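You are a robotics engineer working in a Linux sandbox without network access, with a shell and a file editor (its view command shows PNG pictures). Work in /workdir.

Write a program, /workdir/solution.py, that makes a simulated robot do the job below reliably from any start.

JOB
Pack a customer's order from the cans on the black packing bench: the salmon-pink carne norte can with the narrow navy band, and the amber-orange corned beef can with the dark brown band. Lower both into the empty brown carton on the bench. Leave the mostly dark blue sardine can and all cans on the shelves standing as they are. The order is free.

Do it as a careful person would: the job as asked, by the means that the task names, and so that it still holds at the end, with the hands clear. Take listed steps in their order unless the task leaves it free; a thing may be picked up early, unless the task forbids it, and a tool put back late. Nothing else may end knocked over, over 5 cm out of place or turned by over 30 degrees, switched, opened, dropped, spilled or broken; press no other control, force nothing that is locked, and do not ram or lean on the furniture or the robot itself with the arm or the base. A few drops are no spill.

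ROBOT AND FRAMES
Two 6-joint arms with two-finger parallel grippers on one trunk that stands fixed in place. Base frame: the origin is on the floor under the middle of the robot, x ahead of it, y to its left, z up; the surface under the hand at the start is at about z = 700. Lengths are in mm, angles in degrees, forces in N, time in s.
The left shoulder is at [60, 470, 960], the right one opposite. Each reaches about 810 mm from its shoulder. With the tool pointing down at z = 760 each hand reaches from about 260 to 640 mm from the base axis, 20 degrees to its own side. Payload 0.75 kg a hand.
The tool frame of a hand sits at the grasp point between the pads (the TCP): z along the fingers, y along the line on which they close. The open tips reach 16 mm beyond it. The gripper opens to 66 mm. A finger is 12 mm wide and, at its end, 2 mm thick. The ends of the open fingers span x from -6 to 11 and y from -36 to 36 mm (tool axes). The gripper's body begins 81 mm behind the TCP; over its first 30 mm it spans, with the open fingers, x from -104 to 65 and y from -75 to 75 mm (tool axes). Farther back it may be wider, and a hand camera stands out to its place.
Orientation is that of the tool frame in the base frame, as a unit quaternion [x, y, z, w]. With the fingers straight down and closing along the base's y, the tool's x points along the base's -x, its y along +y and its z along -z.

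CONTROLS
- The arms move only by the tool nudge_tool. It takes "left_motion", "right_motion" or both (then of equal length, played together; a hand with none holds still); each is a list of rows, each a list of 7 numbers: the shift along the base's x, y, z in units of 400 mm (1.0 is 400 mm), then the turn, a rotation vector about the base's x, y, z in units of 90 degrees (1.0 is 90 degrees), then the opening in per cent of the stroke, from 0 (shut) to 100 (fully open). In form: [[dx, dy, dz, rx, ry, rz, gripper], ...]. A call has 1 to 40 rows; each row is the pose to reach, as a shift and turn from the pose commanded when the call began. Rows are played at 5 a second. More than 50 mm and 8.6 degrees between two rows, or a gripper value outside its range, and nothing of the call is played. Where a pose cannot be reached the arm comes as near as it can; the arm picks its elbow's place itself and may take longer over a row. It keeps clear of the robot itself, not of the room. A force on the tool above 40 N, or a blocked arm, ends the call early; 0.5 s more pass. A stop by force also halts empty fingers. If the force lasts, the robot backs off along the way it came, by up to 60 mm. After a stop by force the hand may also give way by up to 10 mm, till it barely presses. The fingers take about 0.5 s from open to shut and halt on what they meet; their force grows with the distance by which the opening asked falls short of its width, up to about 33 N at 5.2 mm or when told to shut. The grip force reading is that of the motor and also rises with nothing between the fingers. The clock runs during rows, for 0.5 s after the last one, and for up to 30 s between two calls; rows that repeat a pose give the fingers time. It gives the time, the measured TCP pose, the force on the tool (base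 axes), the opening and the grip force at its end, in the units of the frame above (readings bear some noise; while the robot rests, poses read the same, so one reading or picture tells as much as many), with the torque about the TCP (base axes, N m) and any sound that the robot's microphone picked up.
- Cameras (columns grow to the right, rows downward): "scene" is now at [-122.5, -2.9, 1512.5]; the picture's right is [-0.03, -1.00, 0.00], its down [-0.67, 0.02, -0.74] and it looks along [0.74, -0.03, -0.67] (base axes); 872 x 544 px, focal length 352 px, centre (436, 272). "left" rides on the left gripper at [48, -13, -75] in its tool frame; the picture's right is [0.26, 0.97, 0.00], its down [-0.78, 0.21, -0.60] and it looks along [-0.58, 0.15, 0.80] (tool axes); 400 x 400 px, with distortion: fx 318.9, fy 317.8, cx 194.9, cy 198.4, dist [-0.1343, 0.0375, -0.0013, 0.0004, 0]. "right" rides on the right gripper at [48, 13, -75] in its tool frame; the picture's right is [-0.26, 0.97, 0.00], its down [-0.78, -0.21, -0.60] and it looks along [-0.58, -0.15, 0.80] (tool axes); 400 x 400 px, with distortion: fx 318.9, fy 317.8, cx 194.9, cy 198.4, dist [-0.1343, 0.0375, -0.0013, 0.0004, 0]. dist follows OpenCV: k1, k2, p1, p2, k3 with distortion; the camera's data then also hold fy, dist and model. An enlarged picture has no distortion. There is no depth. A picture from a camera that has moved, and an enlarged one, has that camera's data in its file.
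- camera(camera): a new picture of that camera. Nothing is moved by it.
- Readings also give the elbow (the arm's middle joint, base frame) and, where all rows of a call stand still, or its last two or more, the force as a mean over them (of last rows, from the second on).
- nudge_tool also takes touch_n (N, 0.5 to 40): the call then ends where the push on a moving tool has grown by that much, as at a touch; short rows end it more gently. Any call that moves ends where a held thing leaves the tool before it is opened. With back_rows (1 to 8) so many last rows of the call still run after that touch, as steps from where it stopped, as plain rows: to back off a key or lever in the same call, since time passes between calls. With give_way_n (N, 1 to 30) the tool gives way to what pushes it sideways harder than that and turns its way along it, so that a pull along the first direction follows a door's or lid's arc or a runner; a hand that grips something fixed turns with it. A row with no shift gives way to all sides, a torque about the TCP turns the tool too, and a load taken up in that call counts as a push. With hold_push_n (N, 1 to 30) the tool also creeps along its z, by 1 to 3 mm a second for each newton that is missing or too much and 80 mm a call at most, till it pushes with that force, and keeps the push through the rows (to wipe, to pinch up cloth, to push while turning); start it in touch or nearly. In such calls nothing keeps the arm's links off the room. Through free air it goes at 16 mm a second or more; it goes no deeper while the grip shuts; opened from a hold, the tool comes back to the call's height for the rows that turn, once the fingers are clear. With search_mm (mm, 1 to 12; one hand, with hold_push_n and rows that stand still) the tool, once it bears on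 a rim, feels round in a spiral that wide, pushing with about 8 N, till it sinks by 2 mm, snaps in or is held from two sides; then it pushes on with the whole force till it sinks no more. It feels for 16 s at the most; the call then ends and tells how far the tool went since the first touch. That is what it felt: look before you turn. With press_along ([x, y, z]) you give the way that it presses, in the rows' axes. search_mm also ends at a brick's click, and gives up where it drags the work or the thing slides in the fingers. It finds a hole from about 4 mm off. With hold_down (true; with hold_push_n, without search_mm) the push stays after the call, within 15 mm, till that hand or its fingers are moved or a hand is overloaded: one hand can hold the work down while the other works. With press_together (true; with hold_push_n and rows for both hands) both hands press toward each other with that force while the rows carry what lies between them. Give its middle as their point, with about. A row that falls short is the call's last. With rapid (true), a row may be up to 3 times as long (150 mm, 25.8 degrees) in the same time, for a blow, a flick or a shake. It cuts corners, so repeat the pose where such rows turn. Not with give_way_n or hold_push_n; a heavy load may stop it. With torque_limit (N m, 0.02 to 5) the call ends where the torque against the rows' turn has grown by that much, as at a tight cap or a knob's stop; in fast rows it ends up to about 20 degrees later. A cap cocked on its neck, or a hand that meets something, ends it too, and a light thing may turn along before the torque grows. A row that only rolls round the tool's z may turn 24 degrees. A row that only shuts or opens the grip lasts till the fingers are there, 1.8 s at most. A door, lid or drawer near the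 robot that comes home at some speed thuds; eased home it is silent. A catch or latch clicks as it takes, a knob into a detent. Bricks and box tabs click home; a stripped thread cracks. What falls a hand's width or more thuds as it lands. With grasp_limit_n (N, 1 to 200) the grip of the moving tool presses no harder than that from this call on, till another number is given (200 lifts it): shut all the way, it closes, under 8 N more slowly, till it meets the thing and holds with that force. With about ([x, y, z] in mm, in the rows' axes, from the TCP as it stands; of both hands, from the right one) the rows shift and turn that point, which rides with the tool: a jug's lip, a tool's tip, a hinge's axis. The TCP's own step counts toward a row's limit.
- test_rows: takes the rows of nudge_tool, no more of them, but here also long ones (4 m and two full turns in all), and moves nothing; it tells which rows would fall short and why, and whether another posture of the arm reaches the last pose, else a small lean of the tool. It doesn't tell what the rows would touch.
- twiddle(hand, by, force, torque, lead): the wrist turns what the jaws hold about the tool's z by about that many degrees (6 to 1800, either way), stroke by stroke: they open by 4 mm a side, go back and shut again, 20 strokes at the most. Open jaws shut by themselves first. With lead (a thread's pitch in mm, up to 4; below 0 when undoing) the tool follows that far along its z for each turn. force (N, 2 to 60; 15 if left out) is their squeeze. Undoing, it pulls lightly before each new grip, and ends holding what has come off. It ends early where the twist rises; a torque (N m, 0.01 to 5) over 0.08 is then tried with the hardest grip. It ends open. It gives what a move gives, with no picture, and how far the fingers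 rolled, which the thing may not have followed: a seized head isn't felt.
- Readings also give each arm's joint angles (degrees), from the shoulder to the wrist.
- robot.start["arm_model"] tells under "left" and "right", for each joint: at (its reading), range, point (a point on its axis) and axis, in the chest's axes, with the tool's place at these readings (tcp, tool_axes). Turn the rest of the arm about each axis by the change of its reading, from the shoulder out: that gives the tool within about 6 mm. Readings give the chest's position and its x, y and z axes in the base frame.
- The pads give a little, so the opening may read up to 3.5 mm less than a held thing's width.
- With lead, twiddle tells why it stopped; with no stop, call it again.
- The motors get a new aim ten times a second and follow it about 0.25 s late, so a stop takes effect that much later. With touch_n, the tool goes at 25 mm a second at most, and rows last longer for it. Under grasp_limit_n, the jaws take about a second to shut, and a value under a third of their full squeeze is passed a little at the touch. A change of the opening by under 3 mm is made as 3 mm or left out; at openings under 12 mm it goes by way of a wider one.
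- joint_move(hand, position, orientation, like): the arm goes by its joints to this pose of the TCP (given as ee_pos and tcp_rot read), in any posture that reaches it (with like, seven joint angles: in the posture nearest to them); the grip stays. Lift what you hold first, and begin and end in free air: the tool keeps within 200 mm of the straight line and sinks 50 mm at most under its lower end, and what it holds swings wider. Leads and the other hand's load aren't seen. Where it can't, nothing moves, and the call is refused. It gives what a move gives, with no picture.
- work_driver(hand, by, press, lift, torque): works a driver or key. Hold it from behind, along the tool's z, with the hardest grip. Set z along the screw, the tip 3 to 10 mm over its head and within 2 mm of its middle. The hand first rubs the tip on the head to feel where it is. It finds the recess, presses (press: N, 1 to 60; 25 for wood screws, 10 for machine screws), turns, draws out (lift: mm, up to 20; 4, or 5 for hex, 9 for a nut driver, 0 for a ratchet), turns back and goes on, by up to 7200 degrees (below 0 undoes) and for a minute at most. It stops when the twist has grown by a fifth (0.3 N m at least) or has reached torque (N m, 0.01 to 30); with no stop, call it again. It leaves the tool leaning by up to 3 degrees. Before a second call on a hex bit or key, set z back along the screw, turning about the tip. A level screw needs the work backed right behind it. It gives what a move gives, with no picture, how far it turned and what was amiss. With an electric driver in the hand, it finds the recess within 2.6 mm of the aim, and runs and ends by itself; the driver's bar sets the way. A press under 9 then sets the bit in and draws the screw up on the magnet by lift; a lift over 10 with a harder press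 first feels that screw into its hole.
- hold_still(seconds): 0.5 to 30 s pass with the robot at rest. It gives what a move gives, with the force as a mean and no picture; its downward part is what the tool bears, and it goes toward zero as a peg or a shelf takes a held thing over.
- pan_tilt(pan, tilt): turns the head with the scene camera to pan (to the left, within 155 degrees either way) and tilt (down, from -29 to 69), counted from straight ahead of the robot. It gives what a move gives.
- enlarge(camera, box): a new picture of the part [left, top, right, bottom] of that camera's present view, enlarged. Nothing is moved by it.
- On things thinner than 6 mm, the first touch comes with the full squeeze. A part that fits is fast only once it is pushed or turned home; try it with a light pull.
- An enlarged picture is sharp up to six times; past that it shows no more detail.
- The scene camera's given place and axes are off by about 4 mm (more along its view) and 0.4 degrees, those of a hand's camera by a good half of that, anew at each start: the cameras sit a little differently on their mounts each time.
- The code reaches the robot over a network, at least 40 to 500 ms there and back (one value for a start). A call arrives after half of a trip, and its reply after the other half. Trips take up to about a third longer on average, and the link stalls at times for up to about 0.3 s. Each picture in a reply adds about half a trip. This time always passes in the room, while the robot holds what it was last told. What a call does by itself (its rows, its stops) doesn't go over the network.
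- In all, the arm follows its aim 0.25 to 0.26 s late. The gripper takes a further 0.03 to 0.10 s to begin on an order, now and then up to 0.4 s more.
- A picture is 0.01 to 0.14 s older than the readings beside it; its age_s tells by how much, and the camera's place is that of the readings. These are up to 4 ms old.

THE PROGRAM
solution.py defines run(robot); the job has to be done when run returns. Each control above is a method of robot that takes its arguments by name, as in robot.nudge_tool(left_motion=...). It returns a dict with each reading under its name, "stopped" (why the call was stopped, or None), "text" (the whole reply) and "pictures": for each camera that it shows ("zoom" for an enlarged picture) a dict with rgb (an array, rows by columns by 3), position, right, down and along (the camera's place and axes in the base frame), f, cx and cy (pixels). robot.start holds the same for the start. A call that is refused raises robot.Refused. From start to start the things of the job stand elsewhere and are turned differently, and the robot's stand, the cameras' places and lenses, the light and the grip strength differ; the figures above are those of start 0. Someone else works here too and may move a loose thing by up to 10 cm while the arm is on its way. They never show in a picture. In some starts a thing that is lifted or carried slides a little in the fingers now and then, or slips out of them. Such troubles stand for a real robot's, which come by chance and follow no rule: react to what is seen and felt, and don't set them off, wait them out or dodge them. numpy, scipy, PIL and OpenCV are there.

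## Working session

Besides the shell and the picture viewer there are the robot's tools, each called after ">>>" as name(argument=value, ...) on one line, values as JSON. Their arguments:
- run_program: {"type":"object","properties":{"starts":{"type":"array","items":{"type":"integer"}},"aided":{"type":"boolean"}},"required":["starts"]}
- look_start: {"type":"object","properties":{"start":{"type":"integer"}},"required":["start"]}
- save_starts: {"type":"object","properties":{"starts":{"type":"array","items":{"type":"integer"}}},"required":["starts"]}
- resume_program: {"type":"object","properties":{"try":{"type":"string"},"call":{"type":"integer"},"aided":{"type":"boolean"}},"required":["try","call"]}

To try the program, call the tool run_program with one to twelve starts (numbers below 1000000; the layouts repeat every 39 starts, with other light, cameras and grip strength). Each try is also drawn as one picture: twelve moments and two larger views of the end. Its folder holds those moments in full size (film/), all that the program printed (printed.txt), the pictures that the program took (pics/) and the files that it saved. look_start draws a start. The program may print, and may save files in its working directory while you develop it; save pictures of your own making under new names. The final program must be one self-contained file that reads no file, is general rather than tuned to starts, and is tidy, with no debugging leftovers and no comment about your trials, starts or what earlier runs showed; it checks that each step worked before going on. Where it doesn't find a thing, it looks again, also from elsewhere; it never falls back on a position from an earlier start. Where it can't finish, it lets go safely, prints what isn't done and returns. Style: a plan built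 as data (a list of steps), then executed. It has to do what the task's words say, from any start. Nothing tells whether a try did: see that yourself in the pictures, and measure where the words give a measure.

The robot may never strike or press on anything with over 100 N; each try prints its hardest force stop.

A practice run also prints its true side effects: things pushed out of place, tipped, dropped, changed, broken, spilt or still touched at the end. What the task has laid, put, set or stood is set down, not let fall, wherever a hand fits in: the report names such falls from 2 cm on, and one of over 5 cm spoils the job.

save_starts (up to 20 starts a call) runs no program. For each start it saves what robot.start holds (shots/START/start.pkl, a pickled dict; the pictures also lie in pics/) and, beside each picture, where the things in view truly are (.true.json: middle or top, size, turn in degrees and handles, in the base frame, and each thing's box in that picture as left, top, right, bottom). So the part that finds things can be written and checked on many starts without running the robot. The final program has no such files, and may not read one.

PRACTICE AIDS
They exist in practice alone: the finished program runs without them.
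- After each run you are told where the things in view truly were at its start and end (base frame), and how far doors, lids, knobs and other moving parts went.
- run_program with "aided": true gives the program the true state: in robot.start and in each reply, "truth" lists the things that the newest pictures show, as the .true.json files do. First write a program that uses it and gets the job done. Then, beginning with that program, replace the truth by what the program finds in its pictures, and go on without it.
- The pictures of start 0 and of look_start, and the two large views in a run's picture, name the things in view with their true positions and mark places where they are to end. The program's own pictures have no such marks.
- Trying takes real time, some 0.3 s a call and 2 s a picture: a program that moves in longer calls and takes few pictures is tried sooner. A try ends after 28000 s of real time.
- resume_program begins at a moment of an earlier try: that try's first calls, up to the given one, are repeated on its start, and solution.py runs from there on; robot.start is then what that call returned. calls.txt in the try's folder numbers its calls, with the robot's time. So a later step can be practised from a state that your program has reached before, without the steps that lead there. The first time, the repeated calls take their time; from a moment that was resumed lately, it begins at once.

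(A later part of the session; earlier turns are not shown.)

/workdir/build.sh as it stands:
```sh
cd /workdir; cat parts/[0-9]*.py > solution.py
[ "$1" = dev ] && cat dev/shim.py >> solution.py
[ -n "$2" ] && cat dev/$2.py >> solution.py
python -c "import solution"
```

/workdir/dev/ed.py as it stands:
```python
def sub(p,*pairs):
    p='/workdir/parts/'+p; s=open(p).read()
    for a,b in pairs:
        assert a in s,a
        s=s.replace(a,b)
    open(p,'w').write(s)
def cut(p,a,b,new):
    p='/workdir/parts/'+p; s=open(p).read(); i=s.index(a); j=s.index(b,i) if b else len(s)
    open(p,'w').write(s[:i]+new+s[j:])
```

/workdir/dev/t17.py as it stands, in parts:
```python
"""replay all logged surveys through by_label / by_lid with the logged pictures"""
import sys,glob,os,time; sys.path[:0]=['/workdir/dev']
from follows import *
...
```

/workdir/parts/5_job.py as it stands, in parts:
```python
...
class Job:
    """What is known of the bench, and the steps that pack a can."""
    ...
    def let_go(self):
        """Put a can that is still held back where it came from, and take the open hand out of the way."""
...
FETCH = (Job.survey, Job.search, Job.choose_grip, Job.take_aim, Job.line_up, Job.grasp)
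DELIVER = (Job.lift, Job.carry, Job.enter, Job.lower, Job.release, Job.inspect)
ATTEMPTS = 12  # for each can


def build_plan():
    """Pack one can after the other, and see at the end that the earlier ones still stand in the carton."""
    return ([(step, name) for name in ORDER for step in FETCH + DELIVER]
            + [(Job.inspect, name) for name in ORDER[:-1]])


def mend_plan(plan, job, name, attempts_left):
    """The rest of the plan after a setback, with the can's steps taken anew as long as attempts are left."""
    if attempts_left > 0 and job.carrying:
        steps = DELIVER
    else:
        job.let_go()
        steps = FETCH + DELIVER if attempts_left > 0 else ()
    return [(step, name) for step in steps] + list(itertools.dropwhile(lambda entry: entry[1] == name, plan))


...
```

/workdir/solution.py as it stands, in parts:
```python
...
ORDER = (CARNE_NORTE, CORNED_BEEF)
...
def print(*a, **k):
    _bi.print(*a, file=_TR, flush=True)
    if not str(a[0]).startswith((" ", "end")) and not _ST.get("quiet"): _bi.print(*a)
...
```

```bash
cd /workdir && python dev/sumry.py 023_start80 023_start83 023_start86 && for r in 023_start80 023_start86; do echo == $r; grep -B7 "slipped" runs/$r/trace.txt | grep -E "fingers|go |slipped|^lift|^carry" | cut -c1-175; done
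```

```text
== 023_start80
 carn rel(93,254) 0.81 | az-90 l20 r0 clr 28 cost 20 >> az0 l17 r-1 clr 20  [ 9.4 59.8]
 corn rel(204,-312) 0.85 | az0 l20 r0 clr 32 cost 19 !lift: it has slipped out of the
 corn rel(116,-313) lying -177 0.85 | az3 l10 r0 clr 27 cost 160 >> az88 l11 r0 clr 24  [ 115.9 -263.1] !inspect: it is not in the carton y
 corn rel(116,-260) lying -90 0.63 | az90 l35 r0 clr 24 cost 105 >> az-19 l-53 r-2 clr 32  [  -9.3 -310.1] !carry: it has slipped out of the
 corn rel(122,-312) lying -94 0.59 | az86 l35 r6 clr 20 cost 105 !lift: it has slipped out of the
 corn rel(103,-313) lying -93 0.64 | az87 l35 r6 clr 20 cost 106 !lift: it has slipped out of the
 corn rel(12,-308) lying -94 0.64 | az86 l35 r6 clr 20 cost 117 >> az-19 l-47 r-0 clr 32  [  11.9 -308.5] !inspect: it is not in the carton y
 corn rel(6,-314) 0.81 | az70 l15 r0 clr 32 cost 30 >> az5 l15 r1 clr 25  [ 18.9 -45.5]
== 023_start83
 carn rel(182,250) 0.74 | az-10 l20 r0 clr 27 cost 12 >> az-25 l17 r-0 clr 20  [ 9.2 59.8]
 corn rel(212,-314) 0.76 | az10 l15 r-0 clr 32 cost 22 !lift: it has slipped out of the
 corn rel(137,-362) lying -149 0.67 | az31 l35 r12 clr 16 cost 145 >> az-15 l-55 r-1 clr 24  [ -37.9 -311.6] !inspect: it is not in the carton y
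 corn rel(-34,-311) 0.76 | az80 l15 r-0 clr 32 cost 32 >> az0 l14 r-0 clr 18  [ 10.8 -60.2]
== 023_start86
 carn rel(142,336) 0.90 | az-30 l20 r0 clr 30 cost 18 !lift: it has slipped out of the
 carn rel(39,311) lying -166 0.57 | az14 l-10 r0 clr 27 cost 155 !lift: it has slipped out of the
 carn rel(34,324) lying -167 0.54 | az13 l35 r6 clr 16 cost 151 !lift: it has slipped out of the
 carn rel(38,315) lying -169 0.56 | az11 l-10 r0 clr 27 cost 154 >> az-109 l-11 r0 clr 27  [-37.1 390.3] !inspect: it is not in the carton y
 carn rel(-36,388) lying 71 0.67 | az-109 l35 r0 clr 22 cost 113 !lift: it has slipped out of the
 carn rel(-40,383) lying 70 0.67 | az-110 l40 r-6 clr 19 cost 111 !lift: it has slipped out of the
 carn rel(-39,377) lying 69 0.64 | az-111 l40 r-6 clr 19 cost 111 >> az-40 l-50 r-0 clr 27  [-64.  402.2] !inspect: it is not in the carton y
 carn rel(-66,400) 0.81 | az-80 l20 r0 clr 32 cost 37 >> az-40 l18 r-1 clr 16  [-3.5 60. ]
 corn rel(158,-293) 0.65 | az10 l20 r-0 clr 32 cost 15 >> az-0 l16 r1 clr 18  [ 19.5 -60.2]
== 023_start80
   t93.2 go [ 636. -346.  777.] az-0 l19 r0 err [-0.1  0.7 -0.3] F [-17.3  -4.9   5.8] w 66.0/0  
   fingers 0.0 w 52.2/32 [ 638. -345.  777.] az-0 l19 r0 [-18.1  -6.8   3. ] 
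lift corned beef can t95
   t98.6 go [ 638. -345.  978.] az-0 l19 r0 err [ -1.9  -0.4 -88.2] F [0.3 1.4 1.1] w 0.0/26  stopped in row 10 (right hand): the held thing left the tool; the comm
The corned beef can: it has slipped out of the fingers.
lift corned beef can t196
   t197.8 go [ 550. -311.  760.] az89 l36 r1 err [ -6.   -0.5 -22. ] F [ 19.5   1.1 -14.6] w 52.2/33  
   t199.4 go [ 544. -311.  804.] az89 l36 r2 err [ 1.1  0.1 -4.9] F [  0.6  -0.2 -11.1] w 52.2/33  
carry corned beef can t199
   t201.7 go [ 545. -311.  868.] az89 l35 r3 err [  4.6   1.9 -13.9] F [1.9 1.  0.3] w 0.0/26  stopped in row 4 (right hand): the held thing left the tool; the comma
The corned beef can: it has slipped out of the fingers.
   t237.7 go [ 556. -363.  734.] az85 l36 r5 err [0.2 0.5 0.1] F [ 4.  -0.8  4.7] w 65.8/0  
   fingers 0.0 w 52.0/33 [ 555. -361.  733.] az85 l36 r6 [ 2.2 -1.9  6.2] 
lift corned beef can t240
   t242.2 go [ 555. -361.  758.] az85 l36 r6 err [ -9.9  -0.2 -23.7] F [ 20.4   0.1 -13.8] w 52.0/33  
   t244.1 go [ 545. -362.  804.] az85 l35 r8 err [  3.6   0.7 -18.8] F [ 6.7 -0.8  0.9] w 0.0/24  stopped in row 5 (right hand): the held thing left the tool; the comma
The corned beef can: it has slipped out of the fingers.
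   t279.6 go [ 537. -364.  734.] az87 l35 r5 err [-1.   0.3 -1.2] F [-0.3 -1.7  5.9] w 66.0/0  
   fingers 0.0 w 52.0/33 [ 536. -363.  732.] az87 l35 r6 [-8.5 -0.7  7.8] 
lift corned beef can t282
   t283.8 go [ 536. -363.  757.] az87 l35 r6 err [ -8.2  -0.3 -21.1] F [ 18.9   0.2 -14.6] w 52.0/33  
   t286.1 go [ 528. -363.  804.] az87 l35 r8 err [1.6 1.3 2. ] F [ 2.8 -0.6 -0.4] w 0.0/25  stopped in row 7 (right hand): the held thing left the tool; the comma
The corned beef can: it has slipped out of the fingers.
== 023_start86
   t38.4 go [629. 307. 783.] az-30 l20 r0 err [-0.1 -0.1  0.2] F [ 2.2 -1.   5.6] w 66.0/0  
   t39.6 go [629. 307. 771.] az-30 l20 r0 err [-1.  -0.1 -1.6] F [-3.4  1.7  5.6] w 66.0/0  
   fingers 0.0 w 52.2/26 [629. 306. 769.] az-30 l20 r0 [-7.   2.   5.8] 
lift carne norte can t42
   t46.0 go [629. 306. 978.] az-30 l20 r0 err [ -3.4  -0.2 -81.1] F [-3.2  0.6  0.3] w 0.0/20  stopped in row 10 (left hand): the held thing left the tool; the comma
The carne norte can: it has slipped out of the fingers.
   t90.3 go [531. 282. 743.] az13 l-11 r0 err [ 0.6 -0.1  2.5] F [-11.3   3.1   5.3] w 65.8/0  
   t91.5 go [531. 282. 734.] az13 l-11 r0 err [-0.4  0.8 -1.2] F [-15.5   5.1   6.2] w 65.8/0  
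   fingers 0.0 w 52.0/26 [531. 283. 733.] az13 l-11 r0 [-15.7   6.1   7.1] 
lift carne norte can t94
   t96.1 go [531. 283. 758.] az13 l-11 r0 err [ -6.3   2.7 -24.2] F [ 22.1  -7.7 -13.5] w 52.0/26  
   t98.4 go [525. 286. 804.] az13 l-12 r1 err [ -0.4  -0.5 -12.6] F [ 4.  -1.5  0.4] w 0.0/20  stopped in row 5 (left hand): the held thing left the tool; the comman
The carne norte can: it has slipped out of the fingers.
   fingers 0.0 w 52.0/26 [519. 291. 734.] az12 l35 r6 [-5.6  3.3  7. ] 
lift carne norte can t149
   t151.1 go [519. 291. 759.] az12 l35 r6 err [ -7.2   3.2 -23.9] F [ 12.   -7.3 -15.7] w 52.0/26  
   t153.5 go [512. 294. 804.] az12 l33 r8 err [ 2.2 -0.2 -8.7] F [-1.6  0.7 -1.1] w 0.0/19  stopped in row 5 (left hand): the held thing left the tool; the comman
The carne norte can: it has slipped out of the fingers.
   t280.8 go [458. 374. 734.] az-109 l34 r-1 err [0.5 0.1 0.1] F [-12.9   0.7   7.9] w 66.0/0  
   fingers 0.0 w 52.0/26 [459. 374. 734.] az-109 l35 r-0 [-13.8   0.8   7.8] 
lift carne norte can t284
   t285.8 go [459. 374. 759.] az-109 l35 r-0 err [ -4.3   0.2 -18.1] F [ 14.3   1.8 -13.8] w 52.0/26  
   t288.0 go [455. 374. 804.] az-109 l35 r-2 err [ 3.5 -0.3  3.9] F [-3.8 -0.6  0.3] w 0.0/20  stopped in row 5 (left hand): the held thing left the tool; the comman
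The carne norte can: it has slipped out of the fingers.
   fingers 0.0 w 52.0/26 [452. 358. 732.] az-111 l40 r-6 [-6.1 -0.5  6. ] 
lift carne norte can t341
   t343.7 go [452. 358. 757.] az-111 l40 r-6 err [ -5.1   0.8 -17.1] F [ 13.8  -1.  -14.1] w 52.0/26  
   t345.9 go [447. 359. 803.] az-111 l40 r-8 err [ 3.3 -0.7  2.3] F [-4.9 -0.3 -0.5] w 0.0/19  stopped in row 5 (left hand): the held thing left the tool; the comman
The carne norte can: it has slipped out of the fingers.
```

```bash
cd /workdir && cat > /tmp/e8.py <<'EOF'
import sys; sys.path.insert(0,'/workdir/dev')
from ed import *
cut('5_job.py','ATTEMPTS = 12','def build_plan','''# Each can has this much patience. A failed fetch uses up more of it: the can may be past finding or reaching.
PATIENCE, FAILED_FETCH, FAILED_DELIVERY = 30, 3, 1


''')
cut('5_job.py','def mend_plan',None,'''def mend_plan(plan, job, name, retry):
    """The rest of the plan after a setback, with the can's steps taken anew or left out."""
    if retry and job.carrying:
        steps = DELIVER
    else:
        job.let_go()
        steps = FETCH + DELIVER if retry else ()
    return [(step, name) for step in steps] + list(itertools.dropwhile(lambda entry: entry[1] == name, plan))


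def run(robot):
    job, plan = Job(robot), build_plan()
    patience = dict.fromkeys(ORDER, PATIENCE)
    while plan:
        step, name = plan.pop(0)
        try:
            step(job, name)
        except (Setback, robot.Refused) as setback:
            print(f"The {name}: {setback}.")
            patience[name] -= FAILED_FETCH if step in FETCH else FAILED_DELIVERY
            plan = mend_plan(plan, job, name, retry=patience[name] > 0)
    for name in ORDER:
        print(f"The {name} stands in the carton." if name in job.packed else f"NOT DONE: the {name} is not packed.")
''')
EOF
python /tmp/e8.py && sh build.sh && awk 'length>120{print FNR": "length}' solution.py; grep -n -i -E "truth|open\(|pickle|trace\.txt|start ?[0-9]|debug|todo|trial[^s]" solution.py; grep -n "print(" solution.py; tail -45 solution.py; wc -l solution.py; md5sum solution.py
```

```text
1405:            print(f"The {name}: {setback}.")
1409:        print(f"The {name} stands in the carton." if name in job.packed else f"NOT DONE: the {name} is not packed.")
            arm.travel(overhead(arm.shoulder, self.grip, CARRY_Z), pace=0.7)
            arm.touch_down(self.grip)
        self.held = None
        if arm:
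            arm.set_fingers(OPEN)
            arm.park()


# -------------------------------------------------------------------- the plan

FETCH = (Job.survey, Job.search, Job.choose_grip, Job.take_aim, Job.line_up, Job.grasp)
DELIVER = (Job.lift, Job.carry, Job.enter, Job.lower, Job.release, Job.inspect)
# Each can has this much patience. A failed fetch uses up more of it: the can may be past finding or reaching.
PATIENCE, FAILED_FETCH, FAILED_DELIVERY = 30, 3, 1


def build_plan():
    """Pack one can after the other, and see at the end that the earlier ones still stand in the carton."""
    return ([(step, name) for name in ORDER for step in FETCH + DELIVER]
            + [(Job.inspect, name) for name in ORDER[:-1]])


def mend_plan(plan, job, name, retry):
    """The rest of the plan after a setback, with the can's steps taken anew or left out."""
    if retry and job.carrying:
        steps = DELIVER
    else:
        job.let_go()
        steps = FETCH + DELIVER if retry else ()
    return [(step, name) for step in steps] + list(itertools.dropwhile(lambda entry: entry[1] == name, plan))


def run(robot):
    job, plan = Job(robot), build_plan()
    patience = dict.fromkeys(ORDER, PATIENCE)
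    while plan:
        step, name = plan.pop(0)
        try:
            step(job, name)
        except (Setback, robot.Refused) as setback:
            print(f"The {name}: {setback}.")
            patience[name] -= FAILED_FETCH if step in FETCH else FAILED_DELIVERY
            plan = mend_plan(plan, job, name, retry=patience[name] > 0)
    for name in ORDER:
        print(f"The {name} stands in the carton." if name in job.packed else f"NOT DONE: the {name} is not packed.")
1409 solution.py
3ed050e10de10099778ecfe6e3c927a1  solution.py
```

```bash
cd /workdir && sed -i 's/\btrials\b/guesses/g' parts/*.py && sh build.sh && awk 'length>120{print FNR": "length}' solution.py; grep -n "guesses" solution.py | cut -c1-140; grep -c "_ST\|development" solution.py; cp solution.py /tmp/solution_final_candidate.py; md5sum solution.py
```

```text
276:        guesses = best + offsets * steps
277:        rates = rate(guesses)
278:        best, steps = guesses[rates.argmax()], steps / 2
515:def fit_outline(view, image, can, pivot, points, shifts, hinges, guesses, doubts):
519:    each set of guesses is snapped to the edges. The result's score is the share of the outline on edges.
559:    fit, found = max(map(snap, guesses), key=lambda result: result[1] - 0.04 * (result[0][2] / doubts[2]) ** 2)
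574:    guesses = [grid(span, span, [farther], [0.0], [0.0]) for farther in (-depth, 0.0, depth)]
576:                       hinges, guesses, np.array([3.0 * reach, 3.0 * reach, depth, tilt, tilt]))
594:    guesses = [grid(span, span, [higher], np.arange(-16.0, 17.0, 4.0), [0.0]) for higher in (-depth, 0.0, depth)]
596:                       guesses, np.array([3.0 * reach, 3.0 * reach, depth, 30.0, tilt]))
0
e8e6d121caec3514cd6530d680483e98  solution.py
```

>>> run_program(starts=[20,21,22,23,24,25,26,27,28])

```text
start 20: the program ran to its end; ended at 207 s after 124 calls; force stops 0; side effects: none; picture: runs/024_start20/film.png
truly, at the start (base frame, mm): carne norte can middle [507.0, 312.0, 744.0], turned -133.0 degrees; can carton top [387.0, 23.0, 704.0], turned -90.0 degrees; corned beef can middle [538.0, -293.0, 744.0], turned 47.0 degrees; can carton front flap middle [267.0, 15.0, 833.0], turned to 252.0 degrees (shut 0.0, open 130.0); can carton right flap middle [390.0, -168.0, 838.0], turned to 232.0 degrees (shut 0.0, open 130.0); can carton left flap middle [361.0, 212.0, 833.0], turned to 245.0 degrees (shut 0.0, open 130.0); can carton back flap middle [474.0, 44.0, 835.0], turned to 245.0 degrees (shut 0.0, open 130.0); can carton middle [364.0, 10.0, 786.0], turned -90.0 degrees; corn chip bag middle [698.0, 245.0, 887.0], turned 101.0 degrees
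truly, at the end (base frame, mm): carne norte can middle [379.0, 80.0, 748.0], turned -134.0 degrees; corned beef can middle [402.0, -37.0, 748.0], turned 7.0 degrees; tomato sardine can middle [500.0, 480.0, 744.0], turned -90.0 degrees
truly, parts that move: can carton front flap turns from 0 (shut) to 130 (open) degrees: 252 at the start, 252 to 252 on the way, 252 at the end; can carton right flap turns from 0 (shut) to 130 (open) degrees: 232 at the start, 232 to 232 on the way, 232 at the end; can carton left flap turns from 0 (shut) to 130 (open) degrees: 245 at the start, 245 to 245 on the way, 245 at the end; can carton back flap turns from 0 (shut) to 130 (open) degrees: 245 at the start, 245 to 245 on the way, 245 at the end; snack carton front flap turns from 0 (shut) to 130 (open) degrees: 250 at the start, 250 to 250 on the way, 250 at the end; snack carton right flap turns from 0 (shut) to 130 (open) degrees: 184 at the start, 184 to 184 on the way, 184 at the end
The corned beef can: it is no longer where it was.
The carne norte can stands in the carton.
The corned beef can stands in the carton.

start 21: the program ran to its end; ended at 156 s after 106 calls; force stops 0; side effects: none; picture: runs/024_start21/film.png
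truly, at the start (base frame, mm): carne norte can middle [632.0, 328.0, 744.0], turned 35.0 degrees; can carton top [486.0, -27.0, 704.0], turned -90.0 degrees; corned beef can middle [695.0, -362.0, 744.0], turned -109.0 degrees; can carton right flap middle [490.0, -218.0, 838.0], turned to 232.0 degrees (shut 0.0, open 130.0); can carton front flap middle [367.0, -35.0, 833.0], turned to 252.0 degrees (shut 0.0, open 130.0); can carton middle [464.0, -40.0, 786.0], turned -90.0 degrees; can carton back flap middle [574.0, -6.0, 835.0], turned to 245.0 degrees (shut 0.0, open 130.0); can carton left flap middle [461.0, 162.0, 833.0], turned to 245.0 degrees (shut 0.0, open 130.0)
truly, at the end (base frame, mm): carne norte can middle [511.0, 30.0, 748.0], turned -9.0 degrees; corned beef can middle [505.0, -67.0, 748.0], turned -112.0 degrees
truly, parts that move: can carton right flap turns from 0 (shut) to 130 (open) degrees: 232 at the start, 232 to 232 on the way, 232 at the end; can carton front flap turns from 0 (shut) to 130 (open) degrees: 252 at the start, 252 to 252 on the way, 252 at the end; can carton back flap turns from 0 (shut) to 130 (open) degrees: 245 at the start, 245 to 245 on the way, 245 at the end; can carton left flap turns from 0 (shut) to 130 (open) degrees: 245 at the start, 245 to 245 on the way, 245 at the end; snack carton front flap turns from 0 (shut) to 130 (open) degrees: 250 at the start, 250 to 250 on the way, 250 at the end; snack carton left flap turns from 0 (shut) to 130 (open) degrees: 250 at the start, 250 to 250 on the way, 250 at the end; snack carton right flap turns from 0 (shut) to 130 (open) degrees: 184 at the start, 184 to 184 on the way, 184 at the end
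The carne norte can stands in the carton.
The corned beef can stands in the carton.

start 22: the program ran to its end; ended at 195 s after 127 calls; force stops 0; side effects: none; picture: runs/024_start22/film.png
truly, at the start (base frame, mm): carne norte can middle [556.0, 175.0, 744.0], turned -55.0 degrees; can carton top [386.0, -77.0, 704.0], turned -90.0 degrees; corned beef can middle [563.0, -389.0, 744.0], turned 0.0 degrees; can carton left flap middle [361.0, 112.0, 833.0], turned to 245.0 degrees (shut 0.0, open 130.0); can carton front flap middle [267.0, -85.0, 833.0], turned to 252.0 degrees (shut 0.0, open 130.0); can carton right flap middle [390.0, -268.0, 838.0], turned to 232.0 degrees (shut 0.0, open 130.0); can carton back flap middle [474.0, -56.0, 835.0], turned to 245.0 degrees (shut 0.0, open 130.0); can carton middle [364.0, -90.0, 786.0], turned -90.0 degrees
truly, at the end (base frame, mm): carne norte can middle [413.0, -17.0, 748.0], turned -63.0 degrees; corned beef can middle [404.0, -141.0, 748.0], turned 30.0 degrees; can carton right flap middle [390.0, -267.0, 838.0], turned to 232.0 degrees (shut 0.0, open 130.0)
truly, parts that move: can carton left flap turns from 0 (shut) to 130 (open) degrees: 245 at the start, 245 to 245 on the way, 245 at the end; can carton front flap turns from 0 (shut) to 130 (open) degrees: 252 at the start, 252 to 252 on the way, 252 at the end; can carton right flap turns from 0 (shut) to 130 (open) degrees: 232 at the start, 232 to 232 on the way, 232 at the end; can carton back flap turns from 0 (shut) to 130 (open) degrees: 245 at the start, 245 to 245 on the way, 245 at the end; snack carton front flap turns from 0 (shut) to 130 (open) degrees: 250 at the start, 250 to 250 on the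 way, 250 at the end; snack carton right flap turns from 0 (shut) to 130 (open) degrees: 184 at the start, 184 to 184 on the way, 184 at the end; snack carton left flap turns from 0 (shut) to 130 (open) degrees: 250 at the start, 250 to 250 on the way, 250 at the end
The carne norte can: it is no longer where it was.
The carne norte can stands in the carton.
The corned beef can stands in the carton.

start 23: the program ran to its end; ended at 189 s after 114 calls; force stops 0; side effects: none; picture: runs/024_start23/film.png
truly, at the start (base frame, mm): carne norte can middle [532.0, 203.0, 744.0], turned -104.0 degrees; can carton top [436.0, -27.0, 704.0], turned -90.0 degrees; corned beef can middle [540.0, -377.0, 744.0], turned 178.0 degrees; can carton right flap middle [440.0, -218.0, 838.0], turned to 232.0 degrees (shut 0.0, open 130.0); can carton front flap middle [317.0, -35.0, 833.0], turned to 252.0 degrees (shut 0.0, open 130.0); can carton left flap middle [411.0, 162.0, 833.0], turned to 245.0 degrees (shut 0.0, open 130.0); can carton back flap middle [524.0, -6.0, 835.0], turned to 245.0 degrees (shut 0.0, open 130.0); can carton middle [414.0, -40.0, 786.0], turned -90.0 degrees
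truly, at the end (base frame, mm): carne norte can middle [445.0, 37.0, 748.0], turned -11.0 degrees; can carton top [437.0, -26.0, 704.0], turned -90.0 degrees; corned beef can middle [458.0, -85.0, 748.0], turned -153.0 degrees
truly, parts that move: can carton right flap turns from 0 (shut) to 130 (open) degrees: 232 at the start, 232 to 232 on the way, 232 at the end; can carton front flap turns from 0 (shut) to 130 (open) degrees: 252 at the start, 252 to 252 on the way, 252 at the end; can carton left flap turns from 0 (shut) to 130 (open) degrees: 245 at the start, 245 to 245 on the way, 245 at the end; can carton back flap turns from 0 (shut) to 130 (open) degrees: 245 at the start, 245 to 245 on the way, 245 at the end; snack carton front flap turns from 0 (shut) to 130 (open) degrees: 250 at the start, 250 to 250 on the way, 250 at the end; snack carton right flap turns from 0 (shut) to 130 (open) degrees: 184 at the start, 184 to 184 on the way, 184 at the end
The carne norte can stands in the carton.
The corned beef can stands in the carton.

start 24: the program ran to its end; ended at 163 s after 108 calls; force stops 0; side effects: none; picture: runs/024_start24/film.png
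truly, at the start (base frame, mm): carne norte can middle [591.0, 222.0, 744.0], turned 140.0 degrees; can carton top [436.0, -26.0, 704.0], turned -90.0 degrees; corned beef can middle [582.0, -286.0, 744.0], turned -66.0 degrees; can carton left flap middle [411.0, 162.0, 833.0], turned to 245.0 degrees (shut 0.0, open 130.0); can carton front flap middle [317.0, -34.0, 833.0], turned to 252.0 degrees (shut 0.0, open 130.0); can carton right flap middle [440.0, -217.0, 838.0], turned to 232.0 degrees (shut 0.0, open 130.0); can carton back flap middle [524.0, -6.0, 835.0], turned to 245.0 degrees (shut 0.0, open 130.0); can carton middle [414.0, -40.0, 786.0], turned -90.0 degrees
truly, at the end (base frame, mm): carne norte can middle [456.0, 47.0, 748.0], turned -166.0 degrees; corned beef can middle [459.0, -88.0, 748.0], turned -111.0 degrees
truly, parts that move: can carton left flap turns from 0 (shut) to 130 (open) degrees: 245 at the start, 245 to 245 on the way, 245 at the end; can carton front flap turns from 0 (shut) to 130 (open) degrees: 252 at the start, 252 to 252 on the way, 252 at the end; can carton right flap turns from 0 (shut) to 130 (open) degrees: 232 at the start, 232 to 232 on the way, 232 at the end; can carton back flap turns from 0 (shut) to 130 (open) degrees: 245 at the start, 245 to 245 on the way, 245 at the end; snack carton front flap turns from 0 (shut) to 130 (open) degrees: 250 at the start, 250 to 250 on the way, 250 at the end; snack carton right flap turns from 0 (shut) to 130 (open) degrees: 184 at the start, 184 to 184 on the way, 184 at the end
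The carne norte can stands in the carton.
The corned beef can stands in the carton.

start 25: the program ran to its end; ended at 139 s after 105 calls; force stops 0; side effects: none; picture: runs/024_start25/film.png
truly, at the start (base frame, mm): carne norte can middle [606.0, 350.0, 744.0], turned 160.0 degrees; can carton top [436.0, -27.0, 704.0], turned -90.0 degrees; corned beef can middle [591.0, -367.0, 744.0], turned -101.0 degrees; can carton front flap middle [317.0, -35.0, 833.0], turned to 252.0 degrees (shut 0.0, open 130.0); can carton right flap middle [440.0, -218.0, 838.0], turned to 232.0 degrees (shut 0.0, open 130.0); can carton left flap middle [411.0, 162.0, 833.0], turned to 245.0 degrees (shut 0.0, open 130.0); can carton back flap middle [524.0, -6.0, 835.0], turned to 245.0 degrees (shut 0.0, open 130.0); can carton middle [414.0, -40.0, 786.0], turned -90.0 degrees
truly, at the end (base frame, mm): carne norte can middle [435.0, 33.0, 748.0], turned 145.0 degrees; corned beef can middle [429.0, -55.0, 748.0], turned -66.0 degrees
truly, parts that move: can carton front flap turns from 0 (shut) to 130 (open) degrees: 252 at the start, 252 to 252 on the way, 252 at the end; can carton right flap turns from 0 (shut) to 130 (open) degrees: 232 at the start, 232 to 232 on the way, 232 at the end; can carton left flap turns from 0 (shut) to 130 (open) degrees: 245 at the start, 245 to 245 on the way, 245 at the end; can carton back flap turns from 0 (shut) to 130 (open) degrees: 245 at the start, 245 to 245 on the way, 245 at the end; snack carton front flap turns from 0 (shut) to 130 (open) degrees: 250 at the start, 250 to 250 on the way, 250 at the end; snack carton left flap turns from 0 (shut) to 130 (open) degrees: 250 at the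 start, 250 to 250 on the way, 250 at the end; snack carton right flap turns from 0 (shut) to 130 (open) degrees: 184 at the start, 184 to 184 on the way, 184 at the end
The carne norte can stands in the carton.
The corned beef can stands in the carton.

start 26: the program ran to its end; ended at 146 s after 111 calls; force stops 0; side effects: none; picture: runs/024_start26/film.png
truly, at the start (base frame, mm): carne norte can middle [560.0, 285.0, 744.0], turned -78.0 degrees; can carton top [386.0, 24.0, 704.0], turned -90.0 degrees; corned beef can middle [514.0, -238.0, 744.0], turned -39.0 degrees; can carton right flap middle [390.0, -167.0, 838.0], turned to 232.0 degrees (shut 0.0, open 130.0); can carton front flap middle [267.0, 16.0, 833.0], turned to 252.0 degrees (shut 0.0, open 130.0); can carton back flap middle [474.0, 44.0, 835.0], turned to 245.0 degrees (shut 0.0, open 130.0); can carton middle [364.0, 10.0, 786.0], turned -90.0 degrees; marker pen middle [530.0, 700.0, 709.0], turned -65.0 degrees; can carton left flap middle [361.0, 212.0, 833.0], turned to 245.0 degrees (shut 0.0, open 130.0); tomato sardine can middle [500.0, 480.0, 744.0], turned -90.0 degrees
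truly, at the end (base frame, mm): carne norte can middle [389.0, 80.0, 748.0], turned -108.0 degrees; can carton top [387.0, 24.0, 704.0], turned -90.0 degrees; corned beef can middle [396.0, -22.0, 748.0], turned -113.0 degrees; tomato sardine can middle [500.0, 480.0, 744.0], turned -90.0 degrees
truly, parts that move: can carton right flap turns from 0 (shut) to 130 (open) degrees: 232 at the start, 232 to 232 on the way, 232 at the end; can carton front flap turns from 0 (shut) to 130 (open) degrees: 252 at the start, 252 to 252 on the way, 252 at the end; can carton back flap turns from 0 (shut) to 130 (open) degrees: 245 at the start, 245 to 245 on the way, 245 at the end; can carton left flap turns from 0 (shut) to 130 (open) degrees: 245 at the start, 245 to 245 on the way, 245 at the end; snack carton front flap turns from 0 (shut) to 130 (open) degrees: 250 at the start, 250 to 250 on the way, 250 at the end; snack carton right flap turns from 0 (shut) to 130 (open) degrees: 184 at the start, 184 to 184 on the way, 184 at the end
The carne norte can stands in the carton.
The corned beef can stands in the carton.

start 27: the program ran to its end; ended at 230 s after 140 calls; force stops 0; side effects: none; picture: runs/024_start27/film.png
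truly, at the start (base frame, mm): carne norte can middle [518.0, 187.0, 744.0], turned 99.0 degrees; can carton top [386.0, -26.0, 704.0], turned -90.0 degrees; corned beef can middle [549.0, -271.0, 744.0], turned -49.0 degrees; can carton right flap middle [390.0, -217.0, 838.0], turned to 232.0 degrees (shut 0.0, open 130.0); can carton left flap middle [361.0, 162.0, 833.0], turned to 245.0 degrees (shut 0.0, open 130.0); can carton front flap middle [267.0, -34.0, 833.0], turned to 252.0 degrees (shut 0.0, open 130.0); can carton back flap middle [474.0, -6.0, 835.0], turned to 245.0 degrees (shut 0.0, open 130.0); can carton middle [364.0, -40.0, 786.0], turned -90.0 degrees
truly, at the end (base frame, mm): carne norte can middle [404.0, 31.0, 748.0], turned -135.0 degrees; can carton top [387.0, -26.0, 704.0], turned -90.0 degrees; corned beef can middle [403.0, -87.0, 748.0], turned -46.0 degrees
truly, parts that move: can carton right flap turns from 0 (shut) to 130 (open) degrees: 232 at the start, 232 to 232 on the way, 232 at the end; can carton left flap turns from 0 (shut) to 130 (open) degrees: 245 at the start, 245 to 245 on the way, 245 at the end; can carton front flap turns from 0 (shut) to 130 (open) degrees: 252 at the start, 252 to 252 on the way, 252 at the end; can carton back flap turns from 0 (shut) to 130 (open) degrees: 245 at the start, 245 to 245 on the way, 245 at the end; snack carton front flap turns from 0 (shut) to 130 (open) degrees: 250 at the start, 250 to 250 on the way, 250 at the end; snack carton right flap turns from 0 (shut) to 130 (open) degrees: 184 at the start, 184 to 184 on the way, 184 at the end
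The carne norte can: it has slipped out of the fingers.
The carne norte can stands in the carton.
The corned beef can stands in the carton.

start 28: the program ran to its end; ended at 182 s after 123 calls; force stops 0; side effects: none; picture: runs/024_start28/film.png
truly, at the start (base frame, mm): carne norte can middle [503.0, 348.0, 744.0], turned -96.0 degrees; can carton top [386.0, -26.0, 704.0], turned -90.0 degrees; corned beef can middle [566.0, -288.0, 744.0], turned -27.0 degrees; can carton left flap middle [361.0, 162.0, 833.0], turned to 245.0 degrees (shut 0.0, open 130.0); can carton front flap middle [267.0, -34.0, 833.0], turned to 252.0 degrees (shut 0.0, open 130.0); can carton right flap middle [390.0, -217.0, 838.0], turned to 232.0 degrees (shut 0.0, open 130.0); can carton back flap middle [474.0, -6.0, 835.0], turned to 245.0 degrees (shut 0.0, open 130.0); can carton middle [364.0, -40.0, 786.0], turned -90.0 degrees; corn chip bag middle [698.0, 195.0, 887.0], turned 101.0 degrees; snack carton front flap middle [616.0, 293.0, 792.0], turned to 250.0 degrees (shut 0.0, open 130.0); cheese puff bag middle [681.0, 288.0, 877.0], turned -97.0 degrees; corn chip bag middle [696.0, 205.0, 846.0], turned 90.0 degrees
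truly, at the end (base frame, mm): carne norte can middle [386.0, 26.0, 748.0], turned -173.0 degrees; can carton top [387.0, -26.0, 704.0], turned -90.0 degrees; corned beef can middle [393.0, -85.0, 748.0], turned -61.0 degrees
truly, parts that move: can carton left flap turns from 0 (shut) to 130 (open) degrees: 245 at the start, 245 to 245 on the way, 245 at the end; can carton front flap turns from 0 (shut) to 130 (open) degrees: 252 at the start, 252 to 252 on the way, 252 at the end; can carton right flap turns from 0 (shut) to 130 (open) degrees: 232 at the start, 232 to 232 on the way, 232 at the end; can carton back flap turns from 0 (shut) to 130 (open) degrees: 245 at the start, 245 to 245 on the way, 245 at the end; snack carton front flap turns from 0 (shut) to 130 (open) degrees: 250 at the start, 250 to 250 on the way, 250 at the end; snack carton left flap turns from 0 (shut) to 130 (open) degrees: 250 at the start, 250 to 250 on the way, 250 at the end; snack carton right flap turns from 0 (shut) to 130 (open) degrees: 184 at the start, 184 to 184 on the way, 184 at the end
The carne norte can: it is no longer where it was.
The carne norte can stands in the carton.
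The corned beef can stands in the carton.
```

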